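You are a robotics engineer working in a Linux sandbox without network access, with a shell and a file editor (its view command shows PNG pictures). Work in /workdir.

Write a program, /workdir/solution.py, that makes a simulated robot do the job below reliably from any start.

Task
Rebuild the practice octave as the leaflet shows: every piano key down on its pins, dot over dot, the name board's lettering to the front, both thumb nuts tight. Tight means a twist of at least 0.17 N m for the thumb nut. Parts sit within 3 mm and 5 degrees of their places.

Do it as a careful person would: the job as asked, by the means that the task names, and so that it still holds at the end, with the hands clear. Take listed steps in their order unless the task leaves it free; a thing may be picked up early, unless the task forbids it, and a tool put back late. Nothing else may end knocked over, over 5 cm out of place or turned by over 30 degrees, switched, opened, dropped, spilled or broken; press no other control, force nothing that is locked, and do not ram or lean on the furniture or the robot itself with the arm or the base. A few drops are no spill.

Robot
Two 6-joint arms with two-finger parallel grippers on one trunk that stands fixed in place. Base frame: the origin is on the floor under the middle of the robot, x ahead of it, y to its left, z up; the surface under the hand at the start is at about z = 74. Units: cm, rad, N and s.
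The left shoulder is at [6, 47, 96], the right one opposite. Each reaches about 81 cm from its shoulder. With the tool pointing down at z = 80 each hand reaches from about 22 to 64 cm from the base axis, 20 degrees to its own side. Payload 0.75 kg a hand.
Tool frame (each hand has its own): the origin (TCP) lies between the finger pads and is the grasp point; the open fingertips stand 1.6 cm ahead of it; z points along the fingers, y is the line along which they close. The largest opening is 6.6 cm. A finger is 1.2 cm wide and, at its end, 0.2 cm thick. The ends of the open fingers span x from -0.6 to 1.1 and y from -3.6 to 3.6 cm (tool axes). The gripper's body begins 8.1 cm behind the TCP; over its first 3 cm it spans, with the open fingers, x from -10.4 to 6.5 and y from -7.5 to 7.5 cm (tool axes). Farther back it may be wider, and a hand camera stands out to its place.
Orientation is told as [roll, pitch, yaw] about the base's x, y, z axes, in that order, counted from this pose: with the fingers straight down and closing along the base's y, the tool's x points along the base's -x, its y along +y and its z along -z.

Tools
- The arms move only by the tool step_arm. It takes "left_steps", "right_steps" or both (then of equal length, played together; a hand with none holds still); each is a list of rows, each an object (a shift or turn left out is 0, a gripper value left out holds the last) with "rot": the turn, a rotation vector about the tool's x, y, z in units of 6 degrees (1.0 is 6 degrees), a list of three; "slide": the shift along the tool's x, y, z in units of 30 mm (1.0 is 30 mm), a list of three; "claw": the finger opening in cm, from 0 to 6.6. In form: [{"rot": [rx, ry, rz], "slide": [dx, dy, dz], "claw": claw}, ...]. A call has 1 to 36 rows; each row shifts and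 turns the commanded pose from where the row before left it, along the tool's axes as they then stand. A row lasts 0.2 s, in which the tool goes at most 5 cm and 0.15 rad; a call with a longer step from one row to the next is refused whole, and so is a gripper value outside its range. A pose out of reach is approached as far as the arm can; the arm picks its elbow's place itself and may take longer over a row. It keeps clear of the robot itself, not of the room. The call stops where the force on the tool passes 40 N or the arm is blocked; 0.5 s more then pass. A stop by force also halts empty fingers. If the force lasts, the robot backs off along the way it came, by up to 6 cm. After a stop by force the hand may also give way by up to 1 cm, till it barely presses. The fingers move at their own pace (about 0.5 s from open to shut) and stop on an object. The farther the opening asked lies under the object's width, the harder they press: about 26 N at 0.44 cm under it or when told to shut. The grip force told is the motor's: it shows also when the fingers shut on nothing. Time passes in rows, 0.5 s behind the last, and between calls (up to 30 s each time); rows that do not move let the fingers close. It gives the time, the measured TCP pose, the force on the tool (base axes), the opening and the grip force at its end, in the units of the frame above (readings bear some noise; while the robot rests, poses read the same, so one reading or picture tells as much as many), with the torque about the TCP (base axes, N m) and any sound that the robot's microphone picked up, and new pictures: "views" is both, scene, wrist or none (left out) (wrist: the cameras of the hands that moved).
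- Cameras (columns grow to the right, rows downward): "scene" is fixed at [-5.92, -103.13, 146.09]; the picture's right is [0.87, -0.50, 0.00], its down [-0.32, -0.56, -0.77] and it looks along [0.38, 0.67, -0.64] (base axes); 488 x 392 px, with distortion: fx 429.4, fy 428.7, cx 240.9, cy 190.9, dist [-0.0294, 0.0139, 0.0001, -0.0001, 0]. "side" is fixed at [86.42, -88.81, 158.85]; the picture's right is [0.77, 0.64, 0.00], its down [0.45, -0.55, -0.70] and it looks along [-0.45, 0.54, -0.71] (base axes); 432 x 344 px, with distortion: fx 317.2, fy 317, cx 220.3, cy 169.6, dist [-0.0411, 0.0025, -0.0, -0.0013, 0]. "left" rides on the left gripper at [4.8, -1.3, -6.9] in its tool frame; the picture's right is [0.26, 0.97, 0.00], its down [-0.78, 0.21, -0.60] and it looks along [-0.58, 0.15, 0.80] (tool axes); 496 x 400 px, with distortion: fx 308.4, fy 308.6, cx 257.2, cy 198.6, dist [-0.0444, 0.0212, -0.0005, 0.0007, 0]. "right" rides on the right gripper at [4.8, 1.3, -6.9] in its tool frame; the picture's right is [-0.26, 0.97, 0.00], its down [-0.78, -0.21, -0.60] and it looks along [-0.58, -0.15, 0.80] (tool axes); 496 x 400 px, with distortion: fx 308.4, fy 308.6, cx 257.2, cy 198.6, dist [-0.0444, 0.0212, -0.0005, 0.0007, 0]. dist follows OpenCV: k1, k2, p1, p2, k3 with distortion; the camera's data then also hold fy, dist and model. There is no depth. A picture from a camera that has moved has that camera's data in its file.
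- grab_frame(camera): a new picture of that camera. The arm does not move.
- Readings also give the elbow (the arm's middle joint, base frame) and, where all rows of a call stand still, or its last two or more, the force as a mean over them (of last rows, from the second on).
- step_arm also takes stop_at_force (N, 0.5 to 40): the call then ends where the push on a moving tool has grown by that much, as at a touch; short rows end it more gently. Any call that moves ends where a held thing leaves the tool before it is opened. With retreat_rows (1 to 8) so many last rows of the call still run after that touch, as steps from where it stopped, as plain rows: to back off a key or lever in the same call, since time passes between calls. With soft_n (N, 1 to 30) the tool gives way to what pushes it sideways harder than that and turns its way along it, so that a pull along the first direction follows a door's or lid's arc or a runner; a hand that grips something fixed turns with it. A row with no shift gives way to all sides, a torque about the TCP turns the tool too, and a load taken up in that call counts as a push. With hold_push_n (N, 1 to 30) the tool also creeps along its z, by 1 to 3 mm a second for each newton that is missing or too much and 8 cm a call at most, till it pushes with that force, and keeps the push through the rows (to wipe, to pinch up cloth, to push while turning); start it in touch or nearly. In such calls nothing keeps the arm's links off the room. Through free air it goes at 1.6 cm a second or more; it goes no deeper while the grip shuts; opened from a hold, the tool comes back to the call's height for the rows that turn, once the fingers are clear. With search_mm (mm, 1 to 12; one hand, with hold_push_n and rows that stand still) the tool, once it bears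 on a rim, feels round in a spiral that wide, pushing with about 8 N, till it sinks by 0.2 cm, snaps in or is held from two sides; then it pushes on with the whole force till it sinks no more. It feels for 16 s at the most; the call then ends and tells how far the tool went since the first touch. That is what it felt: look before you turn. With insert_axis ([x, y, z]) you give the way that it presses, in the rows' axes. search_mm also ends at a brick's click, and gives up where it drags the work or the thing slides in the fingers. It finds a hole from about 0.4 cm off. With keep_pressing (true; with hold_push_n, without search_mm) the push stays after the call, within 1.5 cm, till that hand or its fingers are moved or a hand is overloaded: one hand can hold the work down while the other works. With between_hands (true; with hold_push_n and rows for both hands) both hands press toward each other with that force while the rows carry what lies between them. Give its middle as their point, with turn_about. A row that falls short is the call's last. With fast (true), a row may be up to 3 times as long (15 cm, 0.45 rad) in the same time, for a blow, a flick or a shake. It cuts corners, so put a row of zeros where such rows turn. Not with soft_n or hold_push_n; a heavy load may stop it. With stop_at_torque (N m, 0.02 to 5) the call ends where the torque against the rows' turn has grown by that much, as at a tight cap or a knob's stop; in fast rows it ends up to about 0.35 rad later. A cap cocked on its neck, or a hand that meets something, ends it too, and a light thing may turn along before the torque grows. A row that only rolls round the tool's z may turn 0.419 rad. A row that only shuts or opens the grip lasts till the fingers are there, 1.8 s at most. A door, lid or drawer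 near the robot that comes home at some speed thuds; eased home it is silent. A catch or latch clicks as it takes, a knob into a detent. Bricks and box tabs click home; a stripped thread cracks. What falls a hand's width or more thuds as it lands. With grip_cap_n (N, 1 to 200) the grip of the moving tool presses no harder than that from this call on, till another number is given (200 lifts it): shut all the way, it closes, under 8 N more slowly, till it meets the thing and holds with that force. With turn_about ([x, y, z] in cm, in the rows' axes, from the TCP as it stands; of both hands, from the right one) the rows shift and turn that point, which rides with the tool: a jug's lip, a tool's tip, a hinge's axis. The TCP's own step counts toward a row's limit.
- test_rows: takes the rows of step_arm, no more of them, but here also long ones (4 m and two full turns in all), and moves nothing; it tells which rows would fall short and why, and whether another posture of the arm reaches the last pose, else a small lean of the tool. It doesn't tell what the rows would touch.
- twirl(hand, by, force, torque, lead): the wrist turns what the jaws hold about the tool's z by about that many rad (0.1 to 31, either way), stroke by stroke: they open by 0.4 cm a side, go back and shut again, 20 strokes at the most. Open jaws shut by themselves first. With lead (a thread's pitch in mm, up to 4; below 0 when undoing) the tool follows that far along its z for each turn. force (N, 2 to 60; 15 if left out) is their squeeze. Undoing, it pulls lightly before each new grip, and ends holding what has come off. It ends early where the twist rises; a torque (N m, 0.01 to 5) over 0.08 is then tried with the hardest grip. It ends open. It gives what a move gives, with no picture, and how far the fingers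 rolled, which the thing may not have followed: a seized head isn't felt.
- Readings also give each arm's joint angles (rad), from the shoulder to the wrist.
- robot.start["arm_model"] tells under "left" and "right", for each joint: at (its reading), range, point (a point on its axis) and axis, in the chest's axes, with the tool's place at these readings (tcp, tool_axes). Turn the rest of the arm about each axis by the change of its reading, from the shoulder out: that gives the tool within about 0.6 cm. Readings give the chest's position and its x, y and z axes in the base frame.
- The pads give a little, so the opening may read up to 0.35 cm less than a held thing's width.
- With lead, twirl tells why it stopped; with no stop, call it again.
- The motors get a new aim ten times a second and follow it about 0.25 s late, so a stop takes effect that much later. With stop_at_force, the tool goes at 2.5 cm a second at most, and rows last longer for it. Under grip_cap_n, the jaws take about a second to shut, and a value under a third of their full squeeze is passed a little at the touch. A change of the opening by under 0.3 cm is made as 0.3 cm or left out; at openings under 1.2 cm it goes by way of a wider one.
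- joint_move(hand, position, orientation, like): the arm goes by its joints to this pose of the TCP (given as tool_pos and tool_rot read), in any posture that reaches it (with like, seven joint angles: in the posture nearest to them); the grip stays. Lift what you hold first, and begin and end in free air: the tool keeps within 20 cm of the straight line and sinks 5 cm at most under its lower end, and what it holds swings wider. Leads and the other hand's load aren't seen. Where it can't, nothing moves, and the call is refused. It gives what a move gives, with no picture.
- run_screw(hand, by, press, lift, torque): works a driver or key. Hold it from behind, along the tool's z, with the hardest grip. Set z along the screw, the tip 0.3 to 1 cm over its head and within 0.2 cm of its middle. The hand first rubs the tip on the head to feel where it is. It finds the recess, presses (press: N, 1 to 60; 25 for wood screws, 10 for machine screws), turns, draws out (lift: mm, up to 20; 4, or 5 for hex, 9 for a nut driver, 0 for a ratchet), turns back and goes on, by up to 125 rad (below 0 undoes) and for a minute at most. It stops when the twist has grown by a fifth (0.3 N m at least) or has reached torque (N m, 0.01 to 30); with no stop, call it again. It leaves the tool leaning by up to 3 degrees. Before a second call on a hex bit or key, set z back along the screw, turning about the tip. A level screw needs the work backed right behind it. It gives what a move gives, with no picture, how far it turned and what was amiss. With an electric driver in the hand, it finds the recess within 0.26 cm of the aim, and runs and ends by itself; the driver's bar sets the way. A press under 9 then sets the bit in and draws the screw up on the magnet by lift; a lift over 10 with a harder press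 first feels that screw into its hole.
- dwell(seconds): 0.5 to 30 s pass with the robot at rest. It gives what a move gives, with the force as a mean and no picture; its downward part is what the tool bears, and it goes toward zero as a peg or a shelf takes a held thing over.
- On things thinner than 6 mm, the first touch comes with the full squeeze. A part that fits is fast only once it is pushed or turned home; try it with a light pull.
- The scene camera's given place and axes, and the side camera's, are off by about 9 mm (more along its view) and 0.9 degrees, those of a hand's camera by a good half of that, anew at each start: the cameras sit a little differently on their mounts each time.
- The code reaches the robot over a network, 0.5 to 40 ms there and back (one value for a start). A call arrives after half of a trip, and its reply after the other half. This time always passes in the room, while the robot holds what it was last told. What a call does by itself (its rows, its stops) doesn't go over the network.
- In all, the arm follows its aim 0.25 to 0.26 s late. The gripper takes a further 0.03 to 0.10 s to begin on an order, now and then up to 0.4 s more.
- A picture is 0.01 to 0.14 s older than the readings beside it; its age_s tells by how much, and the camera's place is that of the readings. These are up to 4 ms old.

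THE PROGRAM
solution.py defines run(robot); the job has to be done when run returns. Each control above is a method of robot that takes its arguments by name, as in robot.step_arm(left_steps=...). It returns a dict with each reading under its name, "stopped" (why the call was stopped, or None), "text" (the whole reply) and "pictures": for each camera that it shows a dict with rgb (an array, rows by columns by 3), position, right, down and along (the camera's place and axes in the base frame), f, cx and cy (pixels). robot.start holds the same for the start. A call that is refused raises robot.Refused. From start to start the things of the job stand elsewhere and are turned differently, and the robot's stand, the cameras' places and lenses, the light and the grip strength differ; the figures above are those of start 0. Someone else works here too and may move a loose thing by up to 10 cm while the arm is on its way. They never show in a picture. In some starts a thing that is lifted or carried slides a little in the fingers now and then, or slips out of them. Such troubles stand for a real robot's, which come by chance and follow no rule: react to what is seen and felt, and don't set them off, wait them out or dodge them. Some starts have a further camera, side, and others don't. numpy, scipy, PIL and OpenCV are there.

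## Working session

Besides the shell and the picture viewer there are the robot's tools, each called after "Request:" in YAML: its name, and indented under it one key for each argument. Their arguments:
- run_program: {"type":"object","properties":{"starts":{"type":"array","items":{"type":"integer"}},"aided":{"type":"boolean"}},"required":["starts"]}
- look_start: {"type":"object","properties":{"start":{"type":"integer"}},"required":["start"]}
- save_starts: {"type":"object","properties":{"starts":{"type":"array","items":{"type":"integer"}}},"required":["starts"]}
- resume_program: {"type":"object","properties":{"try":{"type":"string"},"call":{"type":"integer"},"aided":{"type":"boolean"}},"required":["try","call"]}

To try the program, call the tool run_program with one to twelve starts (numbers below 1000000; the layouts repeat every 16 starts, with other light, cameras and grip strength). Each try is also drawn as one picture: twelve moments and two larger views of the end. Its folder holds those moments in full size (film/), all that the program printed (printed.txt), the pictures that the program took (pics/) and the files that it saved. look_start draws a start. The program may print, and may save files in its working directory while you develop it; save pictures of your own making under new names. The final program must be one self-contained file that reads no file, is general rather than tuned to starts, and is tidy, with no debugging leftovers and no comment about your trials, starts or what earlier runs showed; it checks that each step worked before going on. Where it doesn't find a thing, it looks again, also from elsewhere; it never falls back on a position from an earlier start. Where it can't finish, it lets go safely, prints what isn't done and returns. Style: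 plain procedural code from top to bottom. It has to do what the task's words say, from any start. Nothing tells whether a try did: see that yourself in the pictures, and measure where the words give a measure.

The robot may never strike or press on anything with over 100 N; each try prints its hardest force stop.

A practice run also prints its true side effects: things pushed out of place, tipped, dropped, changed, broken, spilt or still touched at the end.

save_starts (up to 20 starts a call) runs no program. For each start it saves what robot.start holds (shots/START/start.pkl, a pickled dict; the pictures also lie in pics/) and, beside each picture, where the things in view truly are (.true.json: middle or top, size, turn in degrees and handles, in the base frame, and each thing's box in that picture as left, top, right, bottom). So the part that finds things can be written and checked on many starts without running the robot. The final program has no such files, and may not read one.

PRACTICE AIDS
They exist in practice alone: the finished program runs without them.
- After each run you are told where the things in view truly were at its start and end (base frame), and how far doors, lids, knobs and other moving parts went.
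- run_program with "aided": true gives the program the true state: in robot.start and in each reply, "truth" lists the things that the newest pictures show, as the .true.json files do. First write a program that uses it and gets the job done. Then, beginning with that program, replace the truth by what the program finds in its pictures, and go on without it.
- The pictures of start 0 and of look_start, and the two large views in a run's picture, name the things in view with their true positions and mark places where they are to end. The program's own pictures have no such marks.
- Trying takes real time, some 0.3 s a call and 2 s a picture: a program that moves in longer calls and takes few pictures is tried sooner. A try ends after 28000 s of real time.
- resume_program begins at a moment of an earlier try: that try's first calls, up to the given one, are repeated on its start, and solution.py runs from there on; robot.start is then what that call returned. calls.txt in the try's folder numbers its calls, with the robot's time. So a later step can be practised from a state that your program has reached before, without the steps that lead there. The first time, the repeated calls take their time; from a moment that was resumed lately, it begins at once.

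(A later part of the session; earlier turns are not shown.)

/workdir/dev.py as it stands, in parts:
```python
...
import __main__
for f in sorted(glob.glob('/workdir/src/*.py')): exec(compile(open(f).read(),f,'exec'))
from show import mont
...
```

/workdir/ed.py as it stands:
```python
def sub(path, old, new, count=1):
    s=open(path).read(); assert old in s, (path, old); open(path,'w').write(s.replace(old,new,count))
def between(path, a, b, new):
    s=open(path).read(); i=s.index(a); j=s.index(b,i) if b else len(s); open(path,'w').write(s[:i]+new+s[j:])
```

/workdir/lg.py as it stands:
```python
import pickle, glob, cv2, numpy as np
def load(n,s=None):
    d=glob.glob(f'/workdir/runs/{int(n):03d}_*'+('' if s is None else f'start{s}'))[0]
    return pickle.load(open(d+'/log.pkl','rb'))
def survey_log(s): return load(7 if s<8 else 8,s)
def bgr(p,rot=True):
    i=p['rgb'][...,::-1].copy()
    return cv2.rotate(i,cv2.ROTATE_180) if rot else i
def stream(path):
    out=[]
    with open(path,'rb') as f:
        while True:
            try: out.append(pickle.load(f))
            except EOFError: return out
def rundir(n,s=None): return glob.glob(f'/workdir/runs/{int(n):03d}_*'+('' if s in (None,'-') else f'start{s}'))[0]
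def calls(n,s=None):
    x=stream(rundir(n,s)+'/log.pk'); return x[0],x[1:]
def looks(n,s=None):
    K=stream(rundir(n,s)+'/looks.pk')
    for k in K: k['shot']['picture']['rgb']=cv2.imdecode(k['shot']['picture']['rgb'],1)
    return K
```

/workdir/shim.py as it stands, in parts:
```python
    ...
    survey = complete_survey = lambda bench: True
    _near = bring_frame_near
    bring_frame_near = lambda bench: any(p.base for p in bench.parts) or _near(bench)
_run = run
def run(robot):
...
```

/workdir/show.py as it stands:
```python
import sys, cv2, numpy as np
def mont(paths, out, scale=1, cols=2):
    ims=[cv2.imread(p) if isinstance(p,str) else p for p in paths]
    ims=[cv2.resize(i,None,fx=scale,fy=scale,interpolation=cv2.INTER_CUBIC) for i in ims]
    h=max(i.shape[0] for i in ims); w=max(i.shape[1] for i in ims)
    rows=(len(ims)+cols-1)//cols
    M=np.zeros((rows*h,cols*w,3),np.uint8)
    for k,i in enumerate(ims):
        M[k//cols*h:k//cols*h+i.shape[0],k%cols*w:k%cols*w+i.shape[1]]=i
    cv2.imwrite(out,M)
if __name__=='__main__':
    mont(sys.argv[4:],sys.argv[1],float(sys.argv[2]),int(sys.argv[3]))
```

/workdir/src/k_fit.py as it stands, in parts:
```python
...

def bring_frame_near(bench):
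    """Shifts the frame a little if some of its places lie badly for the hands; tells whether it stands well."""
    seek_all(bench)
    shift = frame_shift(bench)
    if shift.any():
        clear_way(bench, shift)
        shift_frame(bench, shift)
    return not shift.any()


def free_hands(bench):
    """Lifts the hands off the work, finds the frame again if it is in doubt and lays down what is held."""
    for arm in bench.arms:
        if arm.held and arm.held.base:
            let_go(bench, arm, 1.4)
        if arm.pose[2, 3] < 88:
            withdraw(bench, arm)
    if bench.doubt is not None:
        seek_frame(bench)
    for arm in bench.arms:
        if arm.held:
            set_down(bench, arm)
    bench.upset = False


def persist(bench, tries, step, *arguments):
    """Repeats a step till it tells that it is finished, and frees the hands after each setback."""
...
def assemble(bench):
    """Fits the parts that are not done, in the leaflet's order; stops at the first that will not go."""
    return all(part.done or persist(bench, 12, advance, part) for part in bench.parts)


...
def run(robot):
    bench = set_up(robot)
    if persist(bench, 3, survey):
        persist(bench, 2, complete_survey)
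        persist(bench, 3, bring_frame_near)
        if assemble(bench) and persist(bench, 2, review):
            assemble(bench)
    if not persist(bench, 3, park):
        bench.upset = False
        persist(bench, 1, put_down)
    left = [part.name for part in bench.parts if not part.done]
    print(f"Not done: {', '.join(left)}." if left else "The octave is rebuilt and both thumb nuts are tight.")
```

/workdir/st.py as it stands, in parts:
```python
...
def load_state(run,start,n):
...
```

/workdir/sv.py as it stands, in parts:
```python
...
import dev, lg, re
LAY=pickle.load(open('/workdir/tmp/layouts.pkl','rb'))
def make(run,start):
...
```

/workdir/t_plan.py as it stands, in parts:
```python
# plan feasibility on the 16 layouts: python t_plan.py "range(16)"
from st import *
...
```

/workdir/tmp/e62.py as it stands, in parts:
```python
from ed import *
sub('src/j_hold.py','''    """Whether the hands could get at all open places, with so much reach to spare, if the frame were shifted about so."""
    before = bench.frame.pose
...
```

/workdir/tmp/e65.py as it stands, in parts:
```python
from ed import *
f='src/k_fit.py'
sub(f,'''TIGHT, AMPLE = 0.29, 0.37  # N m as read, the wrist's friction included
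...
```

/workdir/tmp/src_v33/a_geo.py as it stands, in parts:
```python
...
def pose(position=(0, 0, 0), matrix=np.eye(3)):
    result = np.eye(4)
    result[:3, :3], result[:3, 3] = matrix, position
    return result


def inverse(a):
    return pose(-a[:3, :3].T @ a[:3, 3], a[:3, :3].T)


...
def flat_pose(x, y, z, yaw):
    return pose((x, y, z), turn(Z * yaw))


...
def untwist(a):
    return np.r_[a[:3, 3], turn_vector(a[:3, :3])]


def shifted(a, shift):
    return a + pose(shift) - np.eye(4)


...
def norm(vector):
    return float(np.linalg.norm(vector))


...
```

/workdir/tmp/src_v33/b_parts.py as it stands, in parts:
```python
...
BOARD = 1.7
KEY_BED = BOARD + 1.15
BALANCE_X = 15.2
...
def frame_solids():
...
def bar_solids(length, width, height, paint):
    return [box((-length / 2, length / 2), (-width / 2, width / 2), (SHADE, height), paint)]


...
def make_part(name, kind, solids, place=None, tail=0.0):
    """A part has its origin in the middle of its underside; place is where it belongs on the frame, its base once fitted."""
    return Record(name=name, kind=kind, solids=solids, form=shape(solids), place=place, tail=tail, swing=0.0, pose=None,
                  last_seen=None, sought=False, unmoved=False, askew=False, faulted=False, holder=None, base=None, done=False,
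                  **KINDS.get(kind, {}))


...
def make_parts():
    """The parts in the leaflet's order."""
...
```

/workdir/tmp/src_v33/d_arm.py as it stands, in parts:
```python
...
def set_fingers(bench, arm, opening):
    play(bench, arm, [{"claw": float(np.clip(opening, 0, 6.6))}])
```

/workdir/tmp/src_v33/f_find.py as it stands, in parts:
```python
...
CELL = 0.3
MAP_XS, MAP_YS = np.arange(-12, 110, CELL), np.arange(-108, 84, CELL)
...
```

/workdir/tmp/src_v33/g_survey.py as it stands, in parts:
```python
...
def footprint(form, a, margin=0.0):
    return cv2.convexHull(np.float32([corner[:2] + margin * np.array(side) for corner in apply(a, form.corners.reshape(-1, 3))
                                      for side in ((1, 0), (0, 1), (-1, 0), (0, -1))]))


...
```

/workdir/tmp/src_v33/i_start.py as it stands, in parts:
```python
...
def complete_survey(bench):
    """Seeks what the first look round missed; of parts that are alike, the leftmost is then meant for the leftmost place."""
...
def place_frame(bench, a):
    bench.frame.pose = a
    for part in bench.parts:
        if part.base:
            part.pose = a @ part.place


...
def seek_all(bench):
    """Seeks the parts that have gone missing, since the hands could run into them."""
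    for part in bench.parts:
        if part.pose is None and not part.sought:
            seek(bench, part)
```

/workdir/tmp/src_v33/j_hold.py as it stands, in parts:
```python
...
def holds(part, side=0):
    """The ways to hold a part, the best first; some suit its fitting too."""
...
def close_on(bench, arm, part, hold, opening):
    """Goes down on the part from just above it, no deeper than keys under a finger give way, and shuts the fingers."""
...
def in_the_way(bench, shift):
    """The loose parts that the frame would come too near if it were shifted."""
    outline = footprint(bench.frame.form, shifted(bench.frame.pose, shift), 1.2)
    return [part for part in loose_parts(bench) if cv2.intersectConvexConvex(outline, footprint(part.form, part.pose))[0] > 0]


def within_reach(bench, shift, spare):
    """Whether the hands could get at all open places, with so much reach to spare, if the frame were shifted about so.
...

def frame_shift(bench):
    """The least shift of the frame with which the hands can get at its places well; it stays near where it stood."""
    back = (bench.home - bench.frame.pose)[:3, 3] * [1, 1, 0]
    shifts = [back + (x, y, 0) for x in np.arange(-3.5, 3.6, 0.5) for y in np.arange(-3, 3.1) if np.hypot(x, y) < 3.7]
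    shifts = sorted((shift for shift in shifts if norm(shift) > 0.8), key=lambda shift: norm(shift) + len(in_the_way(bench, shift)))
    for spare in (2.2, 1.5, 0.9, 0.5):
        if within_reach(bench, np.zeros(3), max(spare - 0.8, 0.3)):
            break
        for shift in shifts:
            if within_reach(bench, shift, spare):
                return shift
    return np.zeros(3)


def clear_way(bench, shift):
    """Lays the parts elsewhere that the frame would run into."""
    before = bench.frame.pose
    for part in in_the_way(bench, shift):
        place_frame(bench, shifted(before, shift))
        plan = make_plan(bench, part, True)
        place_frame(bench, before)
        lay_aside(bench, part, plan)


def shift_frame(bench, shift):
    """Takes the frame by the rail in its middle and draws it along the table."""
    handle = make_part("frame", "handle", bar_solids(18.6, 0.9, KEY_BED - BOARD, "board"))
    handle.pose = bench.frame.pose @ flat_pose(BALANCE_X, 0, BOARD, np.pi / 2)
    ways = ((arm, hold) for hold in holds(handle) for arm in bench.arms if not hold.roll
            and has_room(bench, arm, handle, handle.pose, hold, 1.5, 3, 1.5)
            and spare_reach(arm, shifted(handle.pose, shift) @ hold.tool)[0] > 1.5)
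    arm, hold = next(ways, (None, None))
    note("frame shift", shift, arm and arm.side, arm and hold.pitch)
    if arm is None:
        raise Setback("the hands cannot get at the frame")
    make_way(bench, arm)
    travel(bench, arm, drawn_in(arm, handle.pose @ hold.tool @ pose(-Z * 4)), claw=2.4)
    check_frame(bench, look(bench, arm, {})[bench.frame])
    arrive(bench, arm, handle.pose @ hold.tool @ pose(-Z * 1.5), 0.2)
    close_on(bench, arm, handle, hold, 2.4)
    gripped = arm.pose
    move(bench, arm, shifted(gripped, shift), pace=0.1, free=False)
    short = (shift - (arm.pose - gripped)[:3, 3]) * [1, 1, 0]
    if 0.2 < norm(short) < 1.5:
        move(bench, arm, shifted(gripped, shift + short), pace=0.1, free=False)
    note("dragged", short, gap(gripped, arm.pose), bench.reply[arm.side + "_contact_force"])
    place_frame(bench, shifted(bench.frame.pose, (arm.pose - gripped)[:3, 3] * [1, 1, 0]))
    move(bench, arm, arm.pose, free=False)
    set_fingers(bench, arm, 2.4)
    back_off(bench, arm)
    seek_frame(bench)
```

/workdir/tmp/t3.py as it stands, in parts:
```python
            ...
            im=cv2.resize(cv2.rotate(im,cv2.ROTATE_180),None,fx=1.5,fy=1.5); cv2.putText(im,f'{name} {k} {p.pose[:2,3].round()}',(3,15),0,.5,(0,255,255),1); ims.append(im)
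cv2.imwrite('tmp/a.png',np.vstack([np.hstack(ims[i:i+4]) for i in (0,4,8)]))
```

```bash
cd /workdir && cat > tmp/t12.py <<'EOF'
import sys; sys.path.insert(0,'/workdir')
from dev import *
LAY=pickle.load(open('tmp/layouts.pkl','rb')); parts=make_parts(); frame=make_part('frame','fixed',frame_solids())
ims=[]
for L in range(16):
    f,poses=LAY[L]; im=np.full((260,440,3),255,np.uint8)
    P=lambda o:np.int32(np.c_[(60-o[:,0,1])*3,(90-o[:,0,0])*3.3])
    for p,a in zip([frame]+parts,[f]+list(poses)):
        c={'cheek':(0,0,200),'strip':(0,120,255),'name':(0,0,0),'rail':(0,160,0),'nut':(200,0,200),'fixed':(150,150,150)}.get(p.kind,(255,120,0))
        cv2.fillPoly(im,[P(footprint(p.form,a))],c)
    for y in (47,-47): cv2.ellipse(im,(int((60-y)*3),int(84*3.3)),(180,198),0,0,360,(200,200,200))
    cv2.putText(im,str(L),(5,20),0,.7,(0,0,0),2); cv2.rectangle(im,(0,0),(439,259),(0,0,0)); ims.append(im)
cv2.imwrite('tmp/a.png',np.vstack([np.hstack(ims[k:k+4]) for k in range(0,16,4)]))
print(type(LAY),len(LAY))
EOF
python tmp/t12.py
```

```text
<class 'dict'> 16
```

View /workdir/tmp/a.png

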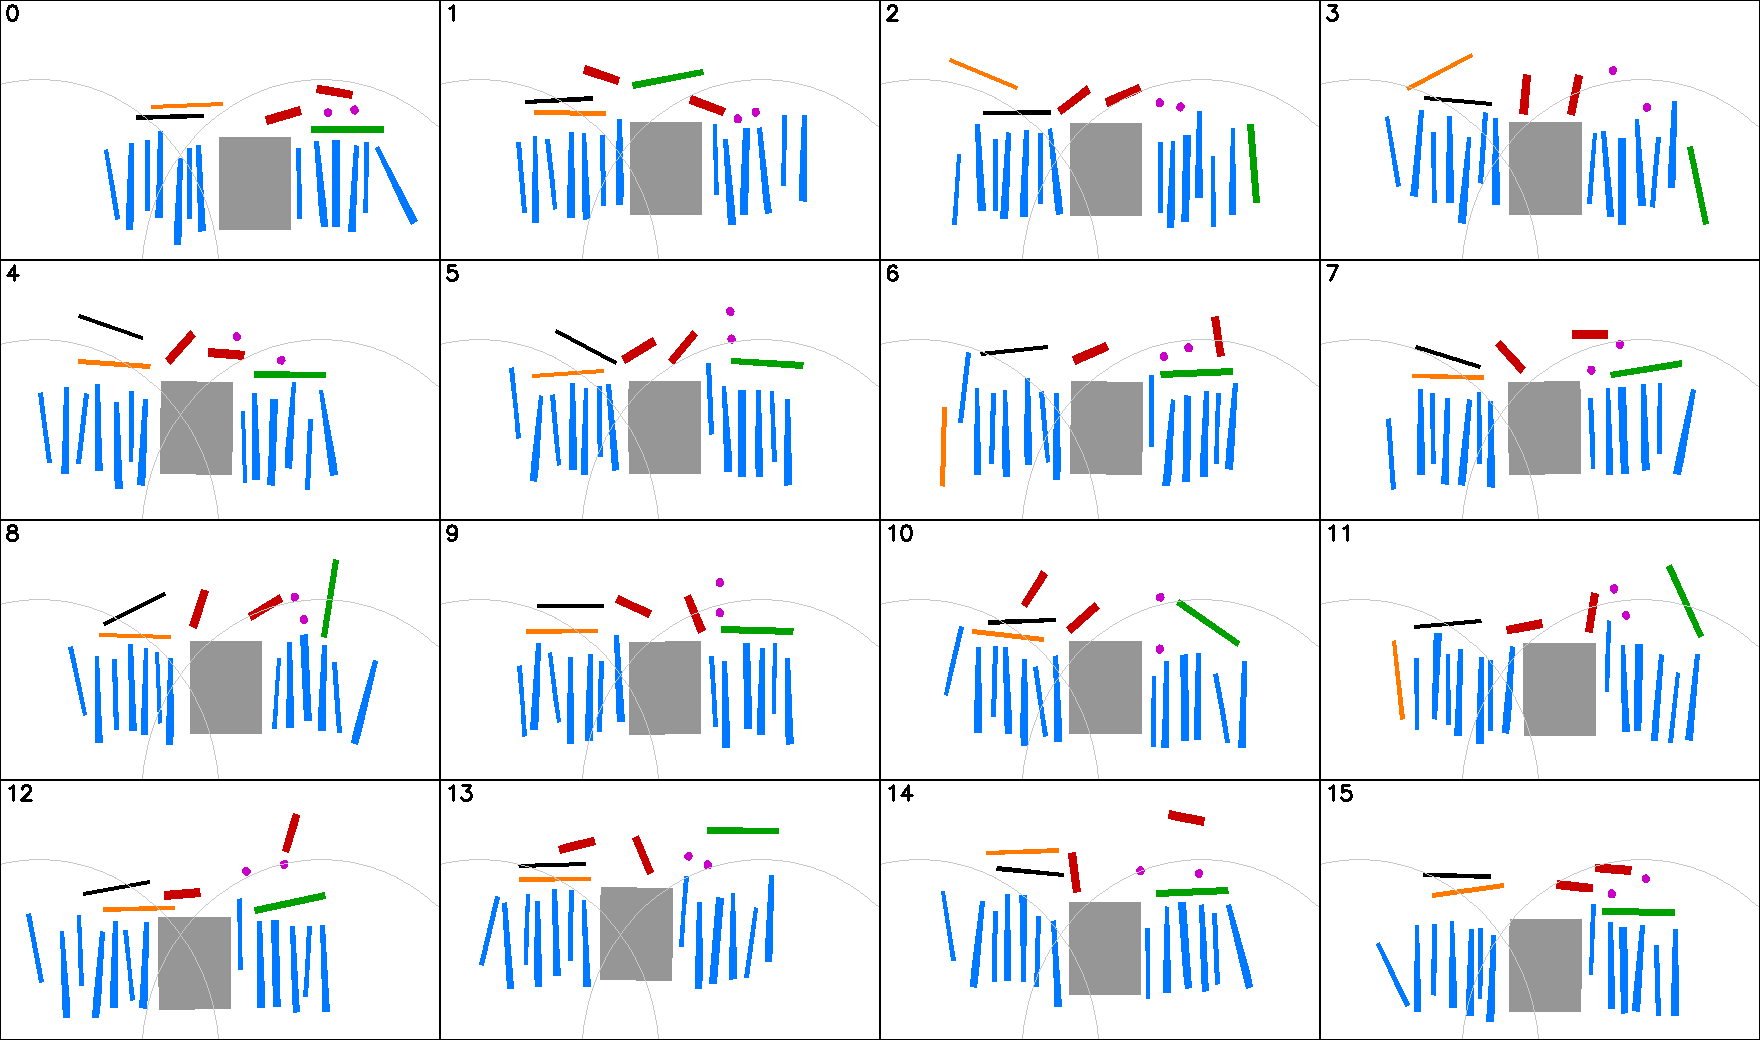

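```bash
cd /workdir && cat > synth.py <<'EOF'
# adds synthetic layouts 100..259 to tmp/layouts.pkl
from dev import *
LAY=pickle.load(open('tmp/layouts.pkl','rb')); parts=make_parts(); frame=make_part('frame','fixed',frame_solids())
far=lambda a:min(np.hypot(a[0,3]-6,a[1,3]-y) for y in (47,-47))
lim={k:max(far(LAY[L][1][j]) for L in range(16) for j in range(13,20) if parts[j].kind==k) for k in ('cheek','strip','name','rail','nut')}; print(lim)
for n in range(100,260):
    rng=np.random.default_rng(n)
    while True:
        A=int(rng.integers(16)); fa,pa=LAY[A]
        f=flat_pose(rng.choice([26.5,26.5,26.5,21.6,31])+rng.uniform(-.4,.4),rng.choice([-15,-15,-15,-5,-20,-25,-10])+rng.uniform(-.4,.4),74,rng.normal(0,.012))
        poses=[shifted(a,(f-fa)[:3,3]) for a in pa[:13]]
        if min(footprint(p.form,a)[:,0,0].min() for p,a in zip(parts,poses))<15: continue
        out={}
        for k in rng.permutation(np.r_[13:20]):
            for _ in range(60):
                fb,pb=LAY[int(rng.integers(16))]; j={13:14,14:13,18:19,19:18}.get(k,k) if rng.random()<.5 else k
                a=shifted(pb[j],(f-fb)[:3,3]+np.r_[rng.uniform(-2.5,2.5,2),0])@flat_pose(0,0,0,rng.uniform(-3.2,3.2) if k in(13,14) else rng.normal(0,.12)+np.pi*(rng.random()<.3))
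                o=footprint(parts[k].form,a,1.6); others=list(zip(parts[:13],poses))+[(frame,f)]+[(parts[i],b) for i,b in out.items()]
                behind=(o[:,0,0]>76)&(o[:,0,1]>-40)&(o[:,0,1]<10)
                if far(a)<lim[parts[k].kind]+1 and not behind.any() and o[:,0,0].min()>14 and o[:,0,1].max()<57 and o[:,0,1].min()>-80 and all(cv2.intersectConvexConvex(o,footprint(p.form,b))[0]<=0 for p,b in others): out[k]=a; break
        if len(out)==7: break
    LAY[n]=(f,poses+[out[k] for k in range(13,20)])
pickle.dump(LAY,open('tmp/layouts.pkl','wb'))
EOF
cp tmp/layouts.pkl tmp/layouts16.pkl; python synth.py
cat > t_syn.py <<'EOF'
# planning alone on synthetic layouts, with the hands' work taken as done: python t_syn.py "range(100,140)"
from st import *
import dev
N=[]; dev.note=lambda *a: N.append(a)
LAY=pickle.load(open('tmp/layouts.pkl','rb'))
def take(bench,arm,part,hold): E.append(f'{part.kind[:2]}{"r%.1f"%abs(hold.roll) if hold.roll else ""}') if hold.roll else None; part.grip=inverse(hold.laid.tool); H[0]=part
def set_down(bench,arm,plan=None): H[0].pose=plan.relay; R[0]+=1
def fit(bench,arm,place): H[0].pose=bench.frame.pose@H[0].place
def seek(bench,part): part.pose=part.last_seen; E.append('sought '+part.kind)
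def secure(bench,part): part.done=True
nop=lambda *a,**k: True
dev.take,dev.set_down,dev.fit,dev.seek,dev.secure=take,set_down,fit,seek,secure
for k in 'make_way travel sight arrive move stroke let_go withdraw free_hands checkpoint'.split(): setattr(dev,k,nop)
sf=dev.shift_frame
class Stop(Exception): pass
def stop(*a): raise Stop
def shift_frame(bench,sh):
    dev.make_way=stop
    try: sf(bench,sh)
    except Stop: place_frame(bench,shifted(bench.frame.pose,sh))
    finally: dev.make_way=nop
dev.shift_frame=shift_frame
dev.print=lambda s: E.append(s[9:])
for L in eval(sys.argv[1]):
    bench=load_state(33,154,sorted(int(f.split('_')[-1][:-4]) for f in glob.glob('runs/033_start154/state_*'))[2]); t=time.time(); E,H,R=[],[None],[0]
    holds.cache_clear()
    leaf=((MAP_XS>80)[:,None]&(MAP_YS>-35)[None]&(MAP_YS<5)[None]).astype(np.uint8); bench.backdrop=cv2.distanceTransform(1-leaf,cv2.DIST_L2,5)*CELL
    for a in bench.arms: a.trim=np.eye(4); a.offsets=np.zeros(6)
    f,poses=LAY[L]; bench.frame.pose=bench.home=f
    for p,a in zip(bench.parts,poses): p.pose=a; p.base=None; p.faulted=False
    complete_survey(bench); persist(bench,3,bring_frame_near); ok=assemble(bench)
    print(L,'ok  ' if ok else 'FAIL',round(time.time()-t),f[:2,3].round(1),(bench.frame.pose-f)[:2,3].round(1),'relays',R[0],list(dict.fromkeys(E)),'' if ok else [(p.name,untwist(p.last_seen if p.pose is None else p.pose)[[0,1,5]].round(1)) for p in bench.parts if not p.done][0],flush=True)
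EOF
cat two.sh; export OMP_NUM_THREADS=1 OPENBLAS_NUM_THREADS=1; timeout 500 python t_syn.py "range(100,106)"
```

```text
{'cheek': np.float64(74.17579745354517), 'strip': np.float64(71.15762257443514), 'name': np.float64(67.97180056558177), 'rail': np.float64(68.92317715992834), 'nut': np.float64(69.13152820706955)}
# two.sh script args : runs "script 0 2" and "script 1 2" side by side
cd /workdir; export OMP_NUM_THREADS=1 OPENBLAS_NUM_THREADS=1; s=$1; shift
python $s 0 2 "$@" > tmp/o0.txt 2>&1 & python $s 1 2 "$@" > tmp/o1.txt 2>&1; wait; sort tmp/o0.txt tmp/o1.txt > tmp/o.txt
100 ok   26 [ 31.1 -15.4] [-3. -2.] relays 14 ['chr0.1', 'str0.6', 'nar0.1'] 
101 FAIL 20 [ 30.9 -14.9] [0. 0.] relays 8 ['chr0.5', 'nar0.5', 'the hands cannot get at the place of the thumb nut.'] ('thumb nut', array([ 64.7, -33.3,   0.3]))
102 ok   22 [ 26.6 -15.2] [-2.5 -1. ] relays 10 ['chr0.1', 'chr0.3', 'str0.1'] 
103 ok   15 [ 26.3 -24.7] [0. 0.] relays 8 ['rar0.1'] 
104 FAIL 20 [ 31.2 -15.3] [0. 0.] relays 10 ['chr0.6', 'str0.7', 'nar0.5', 'the hands cannot get at the place of the thumb nut.'] ('thumb nut', array([ 63.2, -37.3,  -1.5]))
105 ok   21 [ 22. -20.] [2. 0.] relays 7 [] 
```

```bash
cd /workdir && cat > tmp/e66.py <<'EOF'
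from ed import *
f='src/j_hold.py'
between(f,'def frame_shift(bench):','def clear_way(','''def way_home(bench):
    return (bench.home - bench.frame.pose)[:3, 3] * [1, 1, 0]


def shift_to_work(bench):
    """The least shift of the frame with which the hands can get at its places well; if that will do, it stays near home."""
    home = way_home(bench)
    shifts = [home + (x, y, 0) for x in np.arange(-12, 8, 0.5) for y in np.arange(-3, 3.1)]
    shifts = sorted((shift for shift in shifts if norm(shift) > 0.8), key=lambda shift: norm(shift) + len(in_the_way(bench, shift)))
    for spare, farthest in ((2.2, 3.7), (1.5, 3.7), (0.9, 3.7), (2.2, 13), (1.5, 13), (0.5, 13)):
        if within_reach(bench, np.zeros(3), max(spare - 0.8, 0.3)):
            break
        for shift in shifts:
            if norm(shift - home) < farthest and within_reach(bench, shift, spare):
                return shift
    return np.zeros(3)


def shift_back(bench):
    """The shift that brings the frame back near home, if it stands too far from there."""
    home = way_home(bench)
    return (home - np.clip(home, (-1.5, -3, 0), (1.5, 3, 0))) * (norm(home) > 4.3)


''')
sub(f,'''    """Takes the frame by the rail in its middle and draws it along the table."""
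    handle = make_part("frame", "handle", bar_solids(18.6, 0.9, KEY_BED - BOARD, "board"))
    handle.pose = bench.frame.pose @ flat_pose(BALANCE_X, 0, BOARD, np.pi / 2)
''','''    """Takes the frame by the bar in its middle, or by the rail once that is on, and draws it along the table."""
    rail = next((part for part in bench.parts if part.kind == "rail" and part.base), None)
    handle = make_part("frame", "handle", rail.solids if rail else bar_solids(18.6, 0.9, KEY_BED - BOARD, "board"))
    handle.pose = bench.frame.pose @ (rail.place if rail else flat_pose(BALANCE_X, 0, BOARD, np.pi / 2))
''')
sub(f,'pose(-Z * 4)), claw=2.4)','pose(-Z * 4)), claw=hold.width + 1.5)')
sub(f,'close_on(bench, arm, handle, hold, 2.4)','close_on(bench, arm, handle, hold, hold.width + 1.5)')
sub(f,'set_fingers(bench, arm, 2.4)','set_fingers(bench, arm, hold.width + 1.5)')
f='src/k_fit.py'
between(f,'def bring_frame_near(bench):','def free_hands(','''def move_frame(bench, choose_shift):
    """Shifts the frame if that is called for; tells whether it stands well."""
    seek_all(bench)
    shift = choose_shift(bench)
    if shift.any():
        clear_way(bench, shift)
        shift_frame(bench, shift)
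    return not shift.any()


''')
sub(f,'''        persist(bench, 3, bring_frame_near)
        if assemble(bench) and persist(bench, 2, review):
            assemble(bench)
''','''        persist(bench, 4, move_frame, shift_to_work)
        if assemble(bench) and persist(bench, 2, review):
            assemble(bench)
        if not persist(bench, 4, move_frame, shift_back):
            print("Not done: putting the frame back where it stood.")
''')
sub('shim.py','''    _near = bring_frame_near
    bring_frame_near = lambda bench: any(p.base for p in bench.parts) or _near(bench)
''','''    _near = shift_to_work
    shift_to_work = lambda bench: np.zeros(3) if any(p.base for p in bench.parts) else _near(bench)
''')
sub('t_syn.py','persist(bench,3,bring_frame_near); ok=assemble(bench)','persist(bench,4,move_frame,shift_to_work); w=(bench.frame.pose-f)[:2,3].round(1); ok=assemble(bench) and persist(bench,4,move_frame,shift_back)')
sub('t_syn.py',"(bench.frame.pose-f)[:2,3].round(1),'relays'","w,(bench.frame.pose-f)[:2,3].round(1) if norm(w)>4.3 else '','relays'")
sub('t_syn.py',"for p in bench.parts if not p.done][0]","for p in bench.parts if not p.done][:1]")
sub('t_plan.py','frame_shift(','shift_to_work(')
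EOF
python - < tmp/e66.py; export OMP_NUM_THREADS=1 OPENBLAS_NUM_THREADS=1; (python t_syn.py "[0,11,12,13,14,1]+list(range(100,260,2))" > tmp/o0.txt 2>&1 &  python t_syn.py "range(101,260,2)" > tmp/o1.txt 2>&1; wait) > /dev/null 2>&1 &
sleep 570; cat /workdir/tmp/o0.txt /workdir/tmp/o1.txt | cut -c1-190 | grep -v "^1[0-9][0-9] ok"; cat /workdir/tmp/o[01].txt | wc -l
```

```text
0 ok   37 [ 21.7 -25. ] [2. 0.]  relays 7 ['str0.1'] 
11 ok   25 [ 26.1 -20. ] [0. 0.]  relays 9 ['chr0.1'] 
12 ok   47 [21.9 -5. ] [2. 0.]  relays 7 [] 
13 ok   45 [30.7 -5.3] [-3.  2.]  relays 9 ['chr0.3', 'nar0.1', 'sought rail'] 
14 ok   42 [ 26.5 -15.1] [-1.5 -2. ]  relays 12 ['chr0.7', 'str0.3', 'nar0.3'] 
1 ok   40 [ 26.3 -15.3] [-2. -1.]  relays 9 ['chr0.7', 'sought rail', 'rar0.1'] 
28
```

```bash
cd /workdir; pgrep -af t_syn; cat tmp/o[01].txt | wc -l; cat tmp/o[01].txt | grep -v " ok" | head -30; wc -l src/*.py
```

```text
29
   139 src/a_geo.py
    19 src/b_fing.py
   194 src/b_parts.py
   148 src/c_vis.py
   191 src/d_arm.py
   139 src/e_fit.py
   173 src/f_find.py
   357 src/g_survey.py
   185 src/h_room.py
   176 src/i_start.py
   539 src/j_hold.py
   435 src/k_fit.py
  2695 total
```

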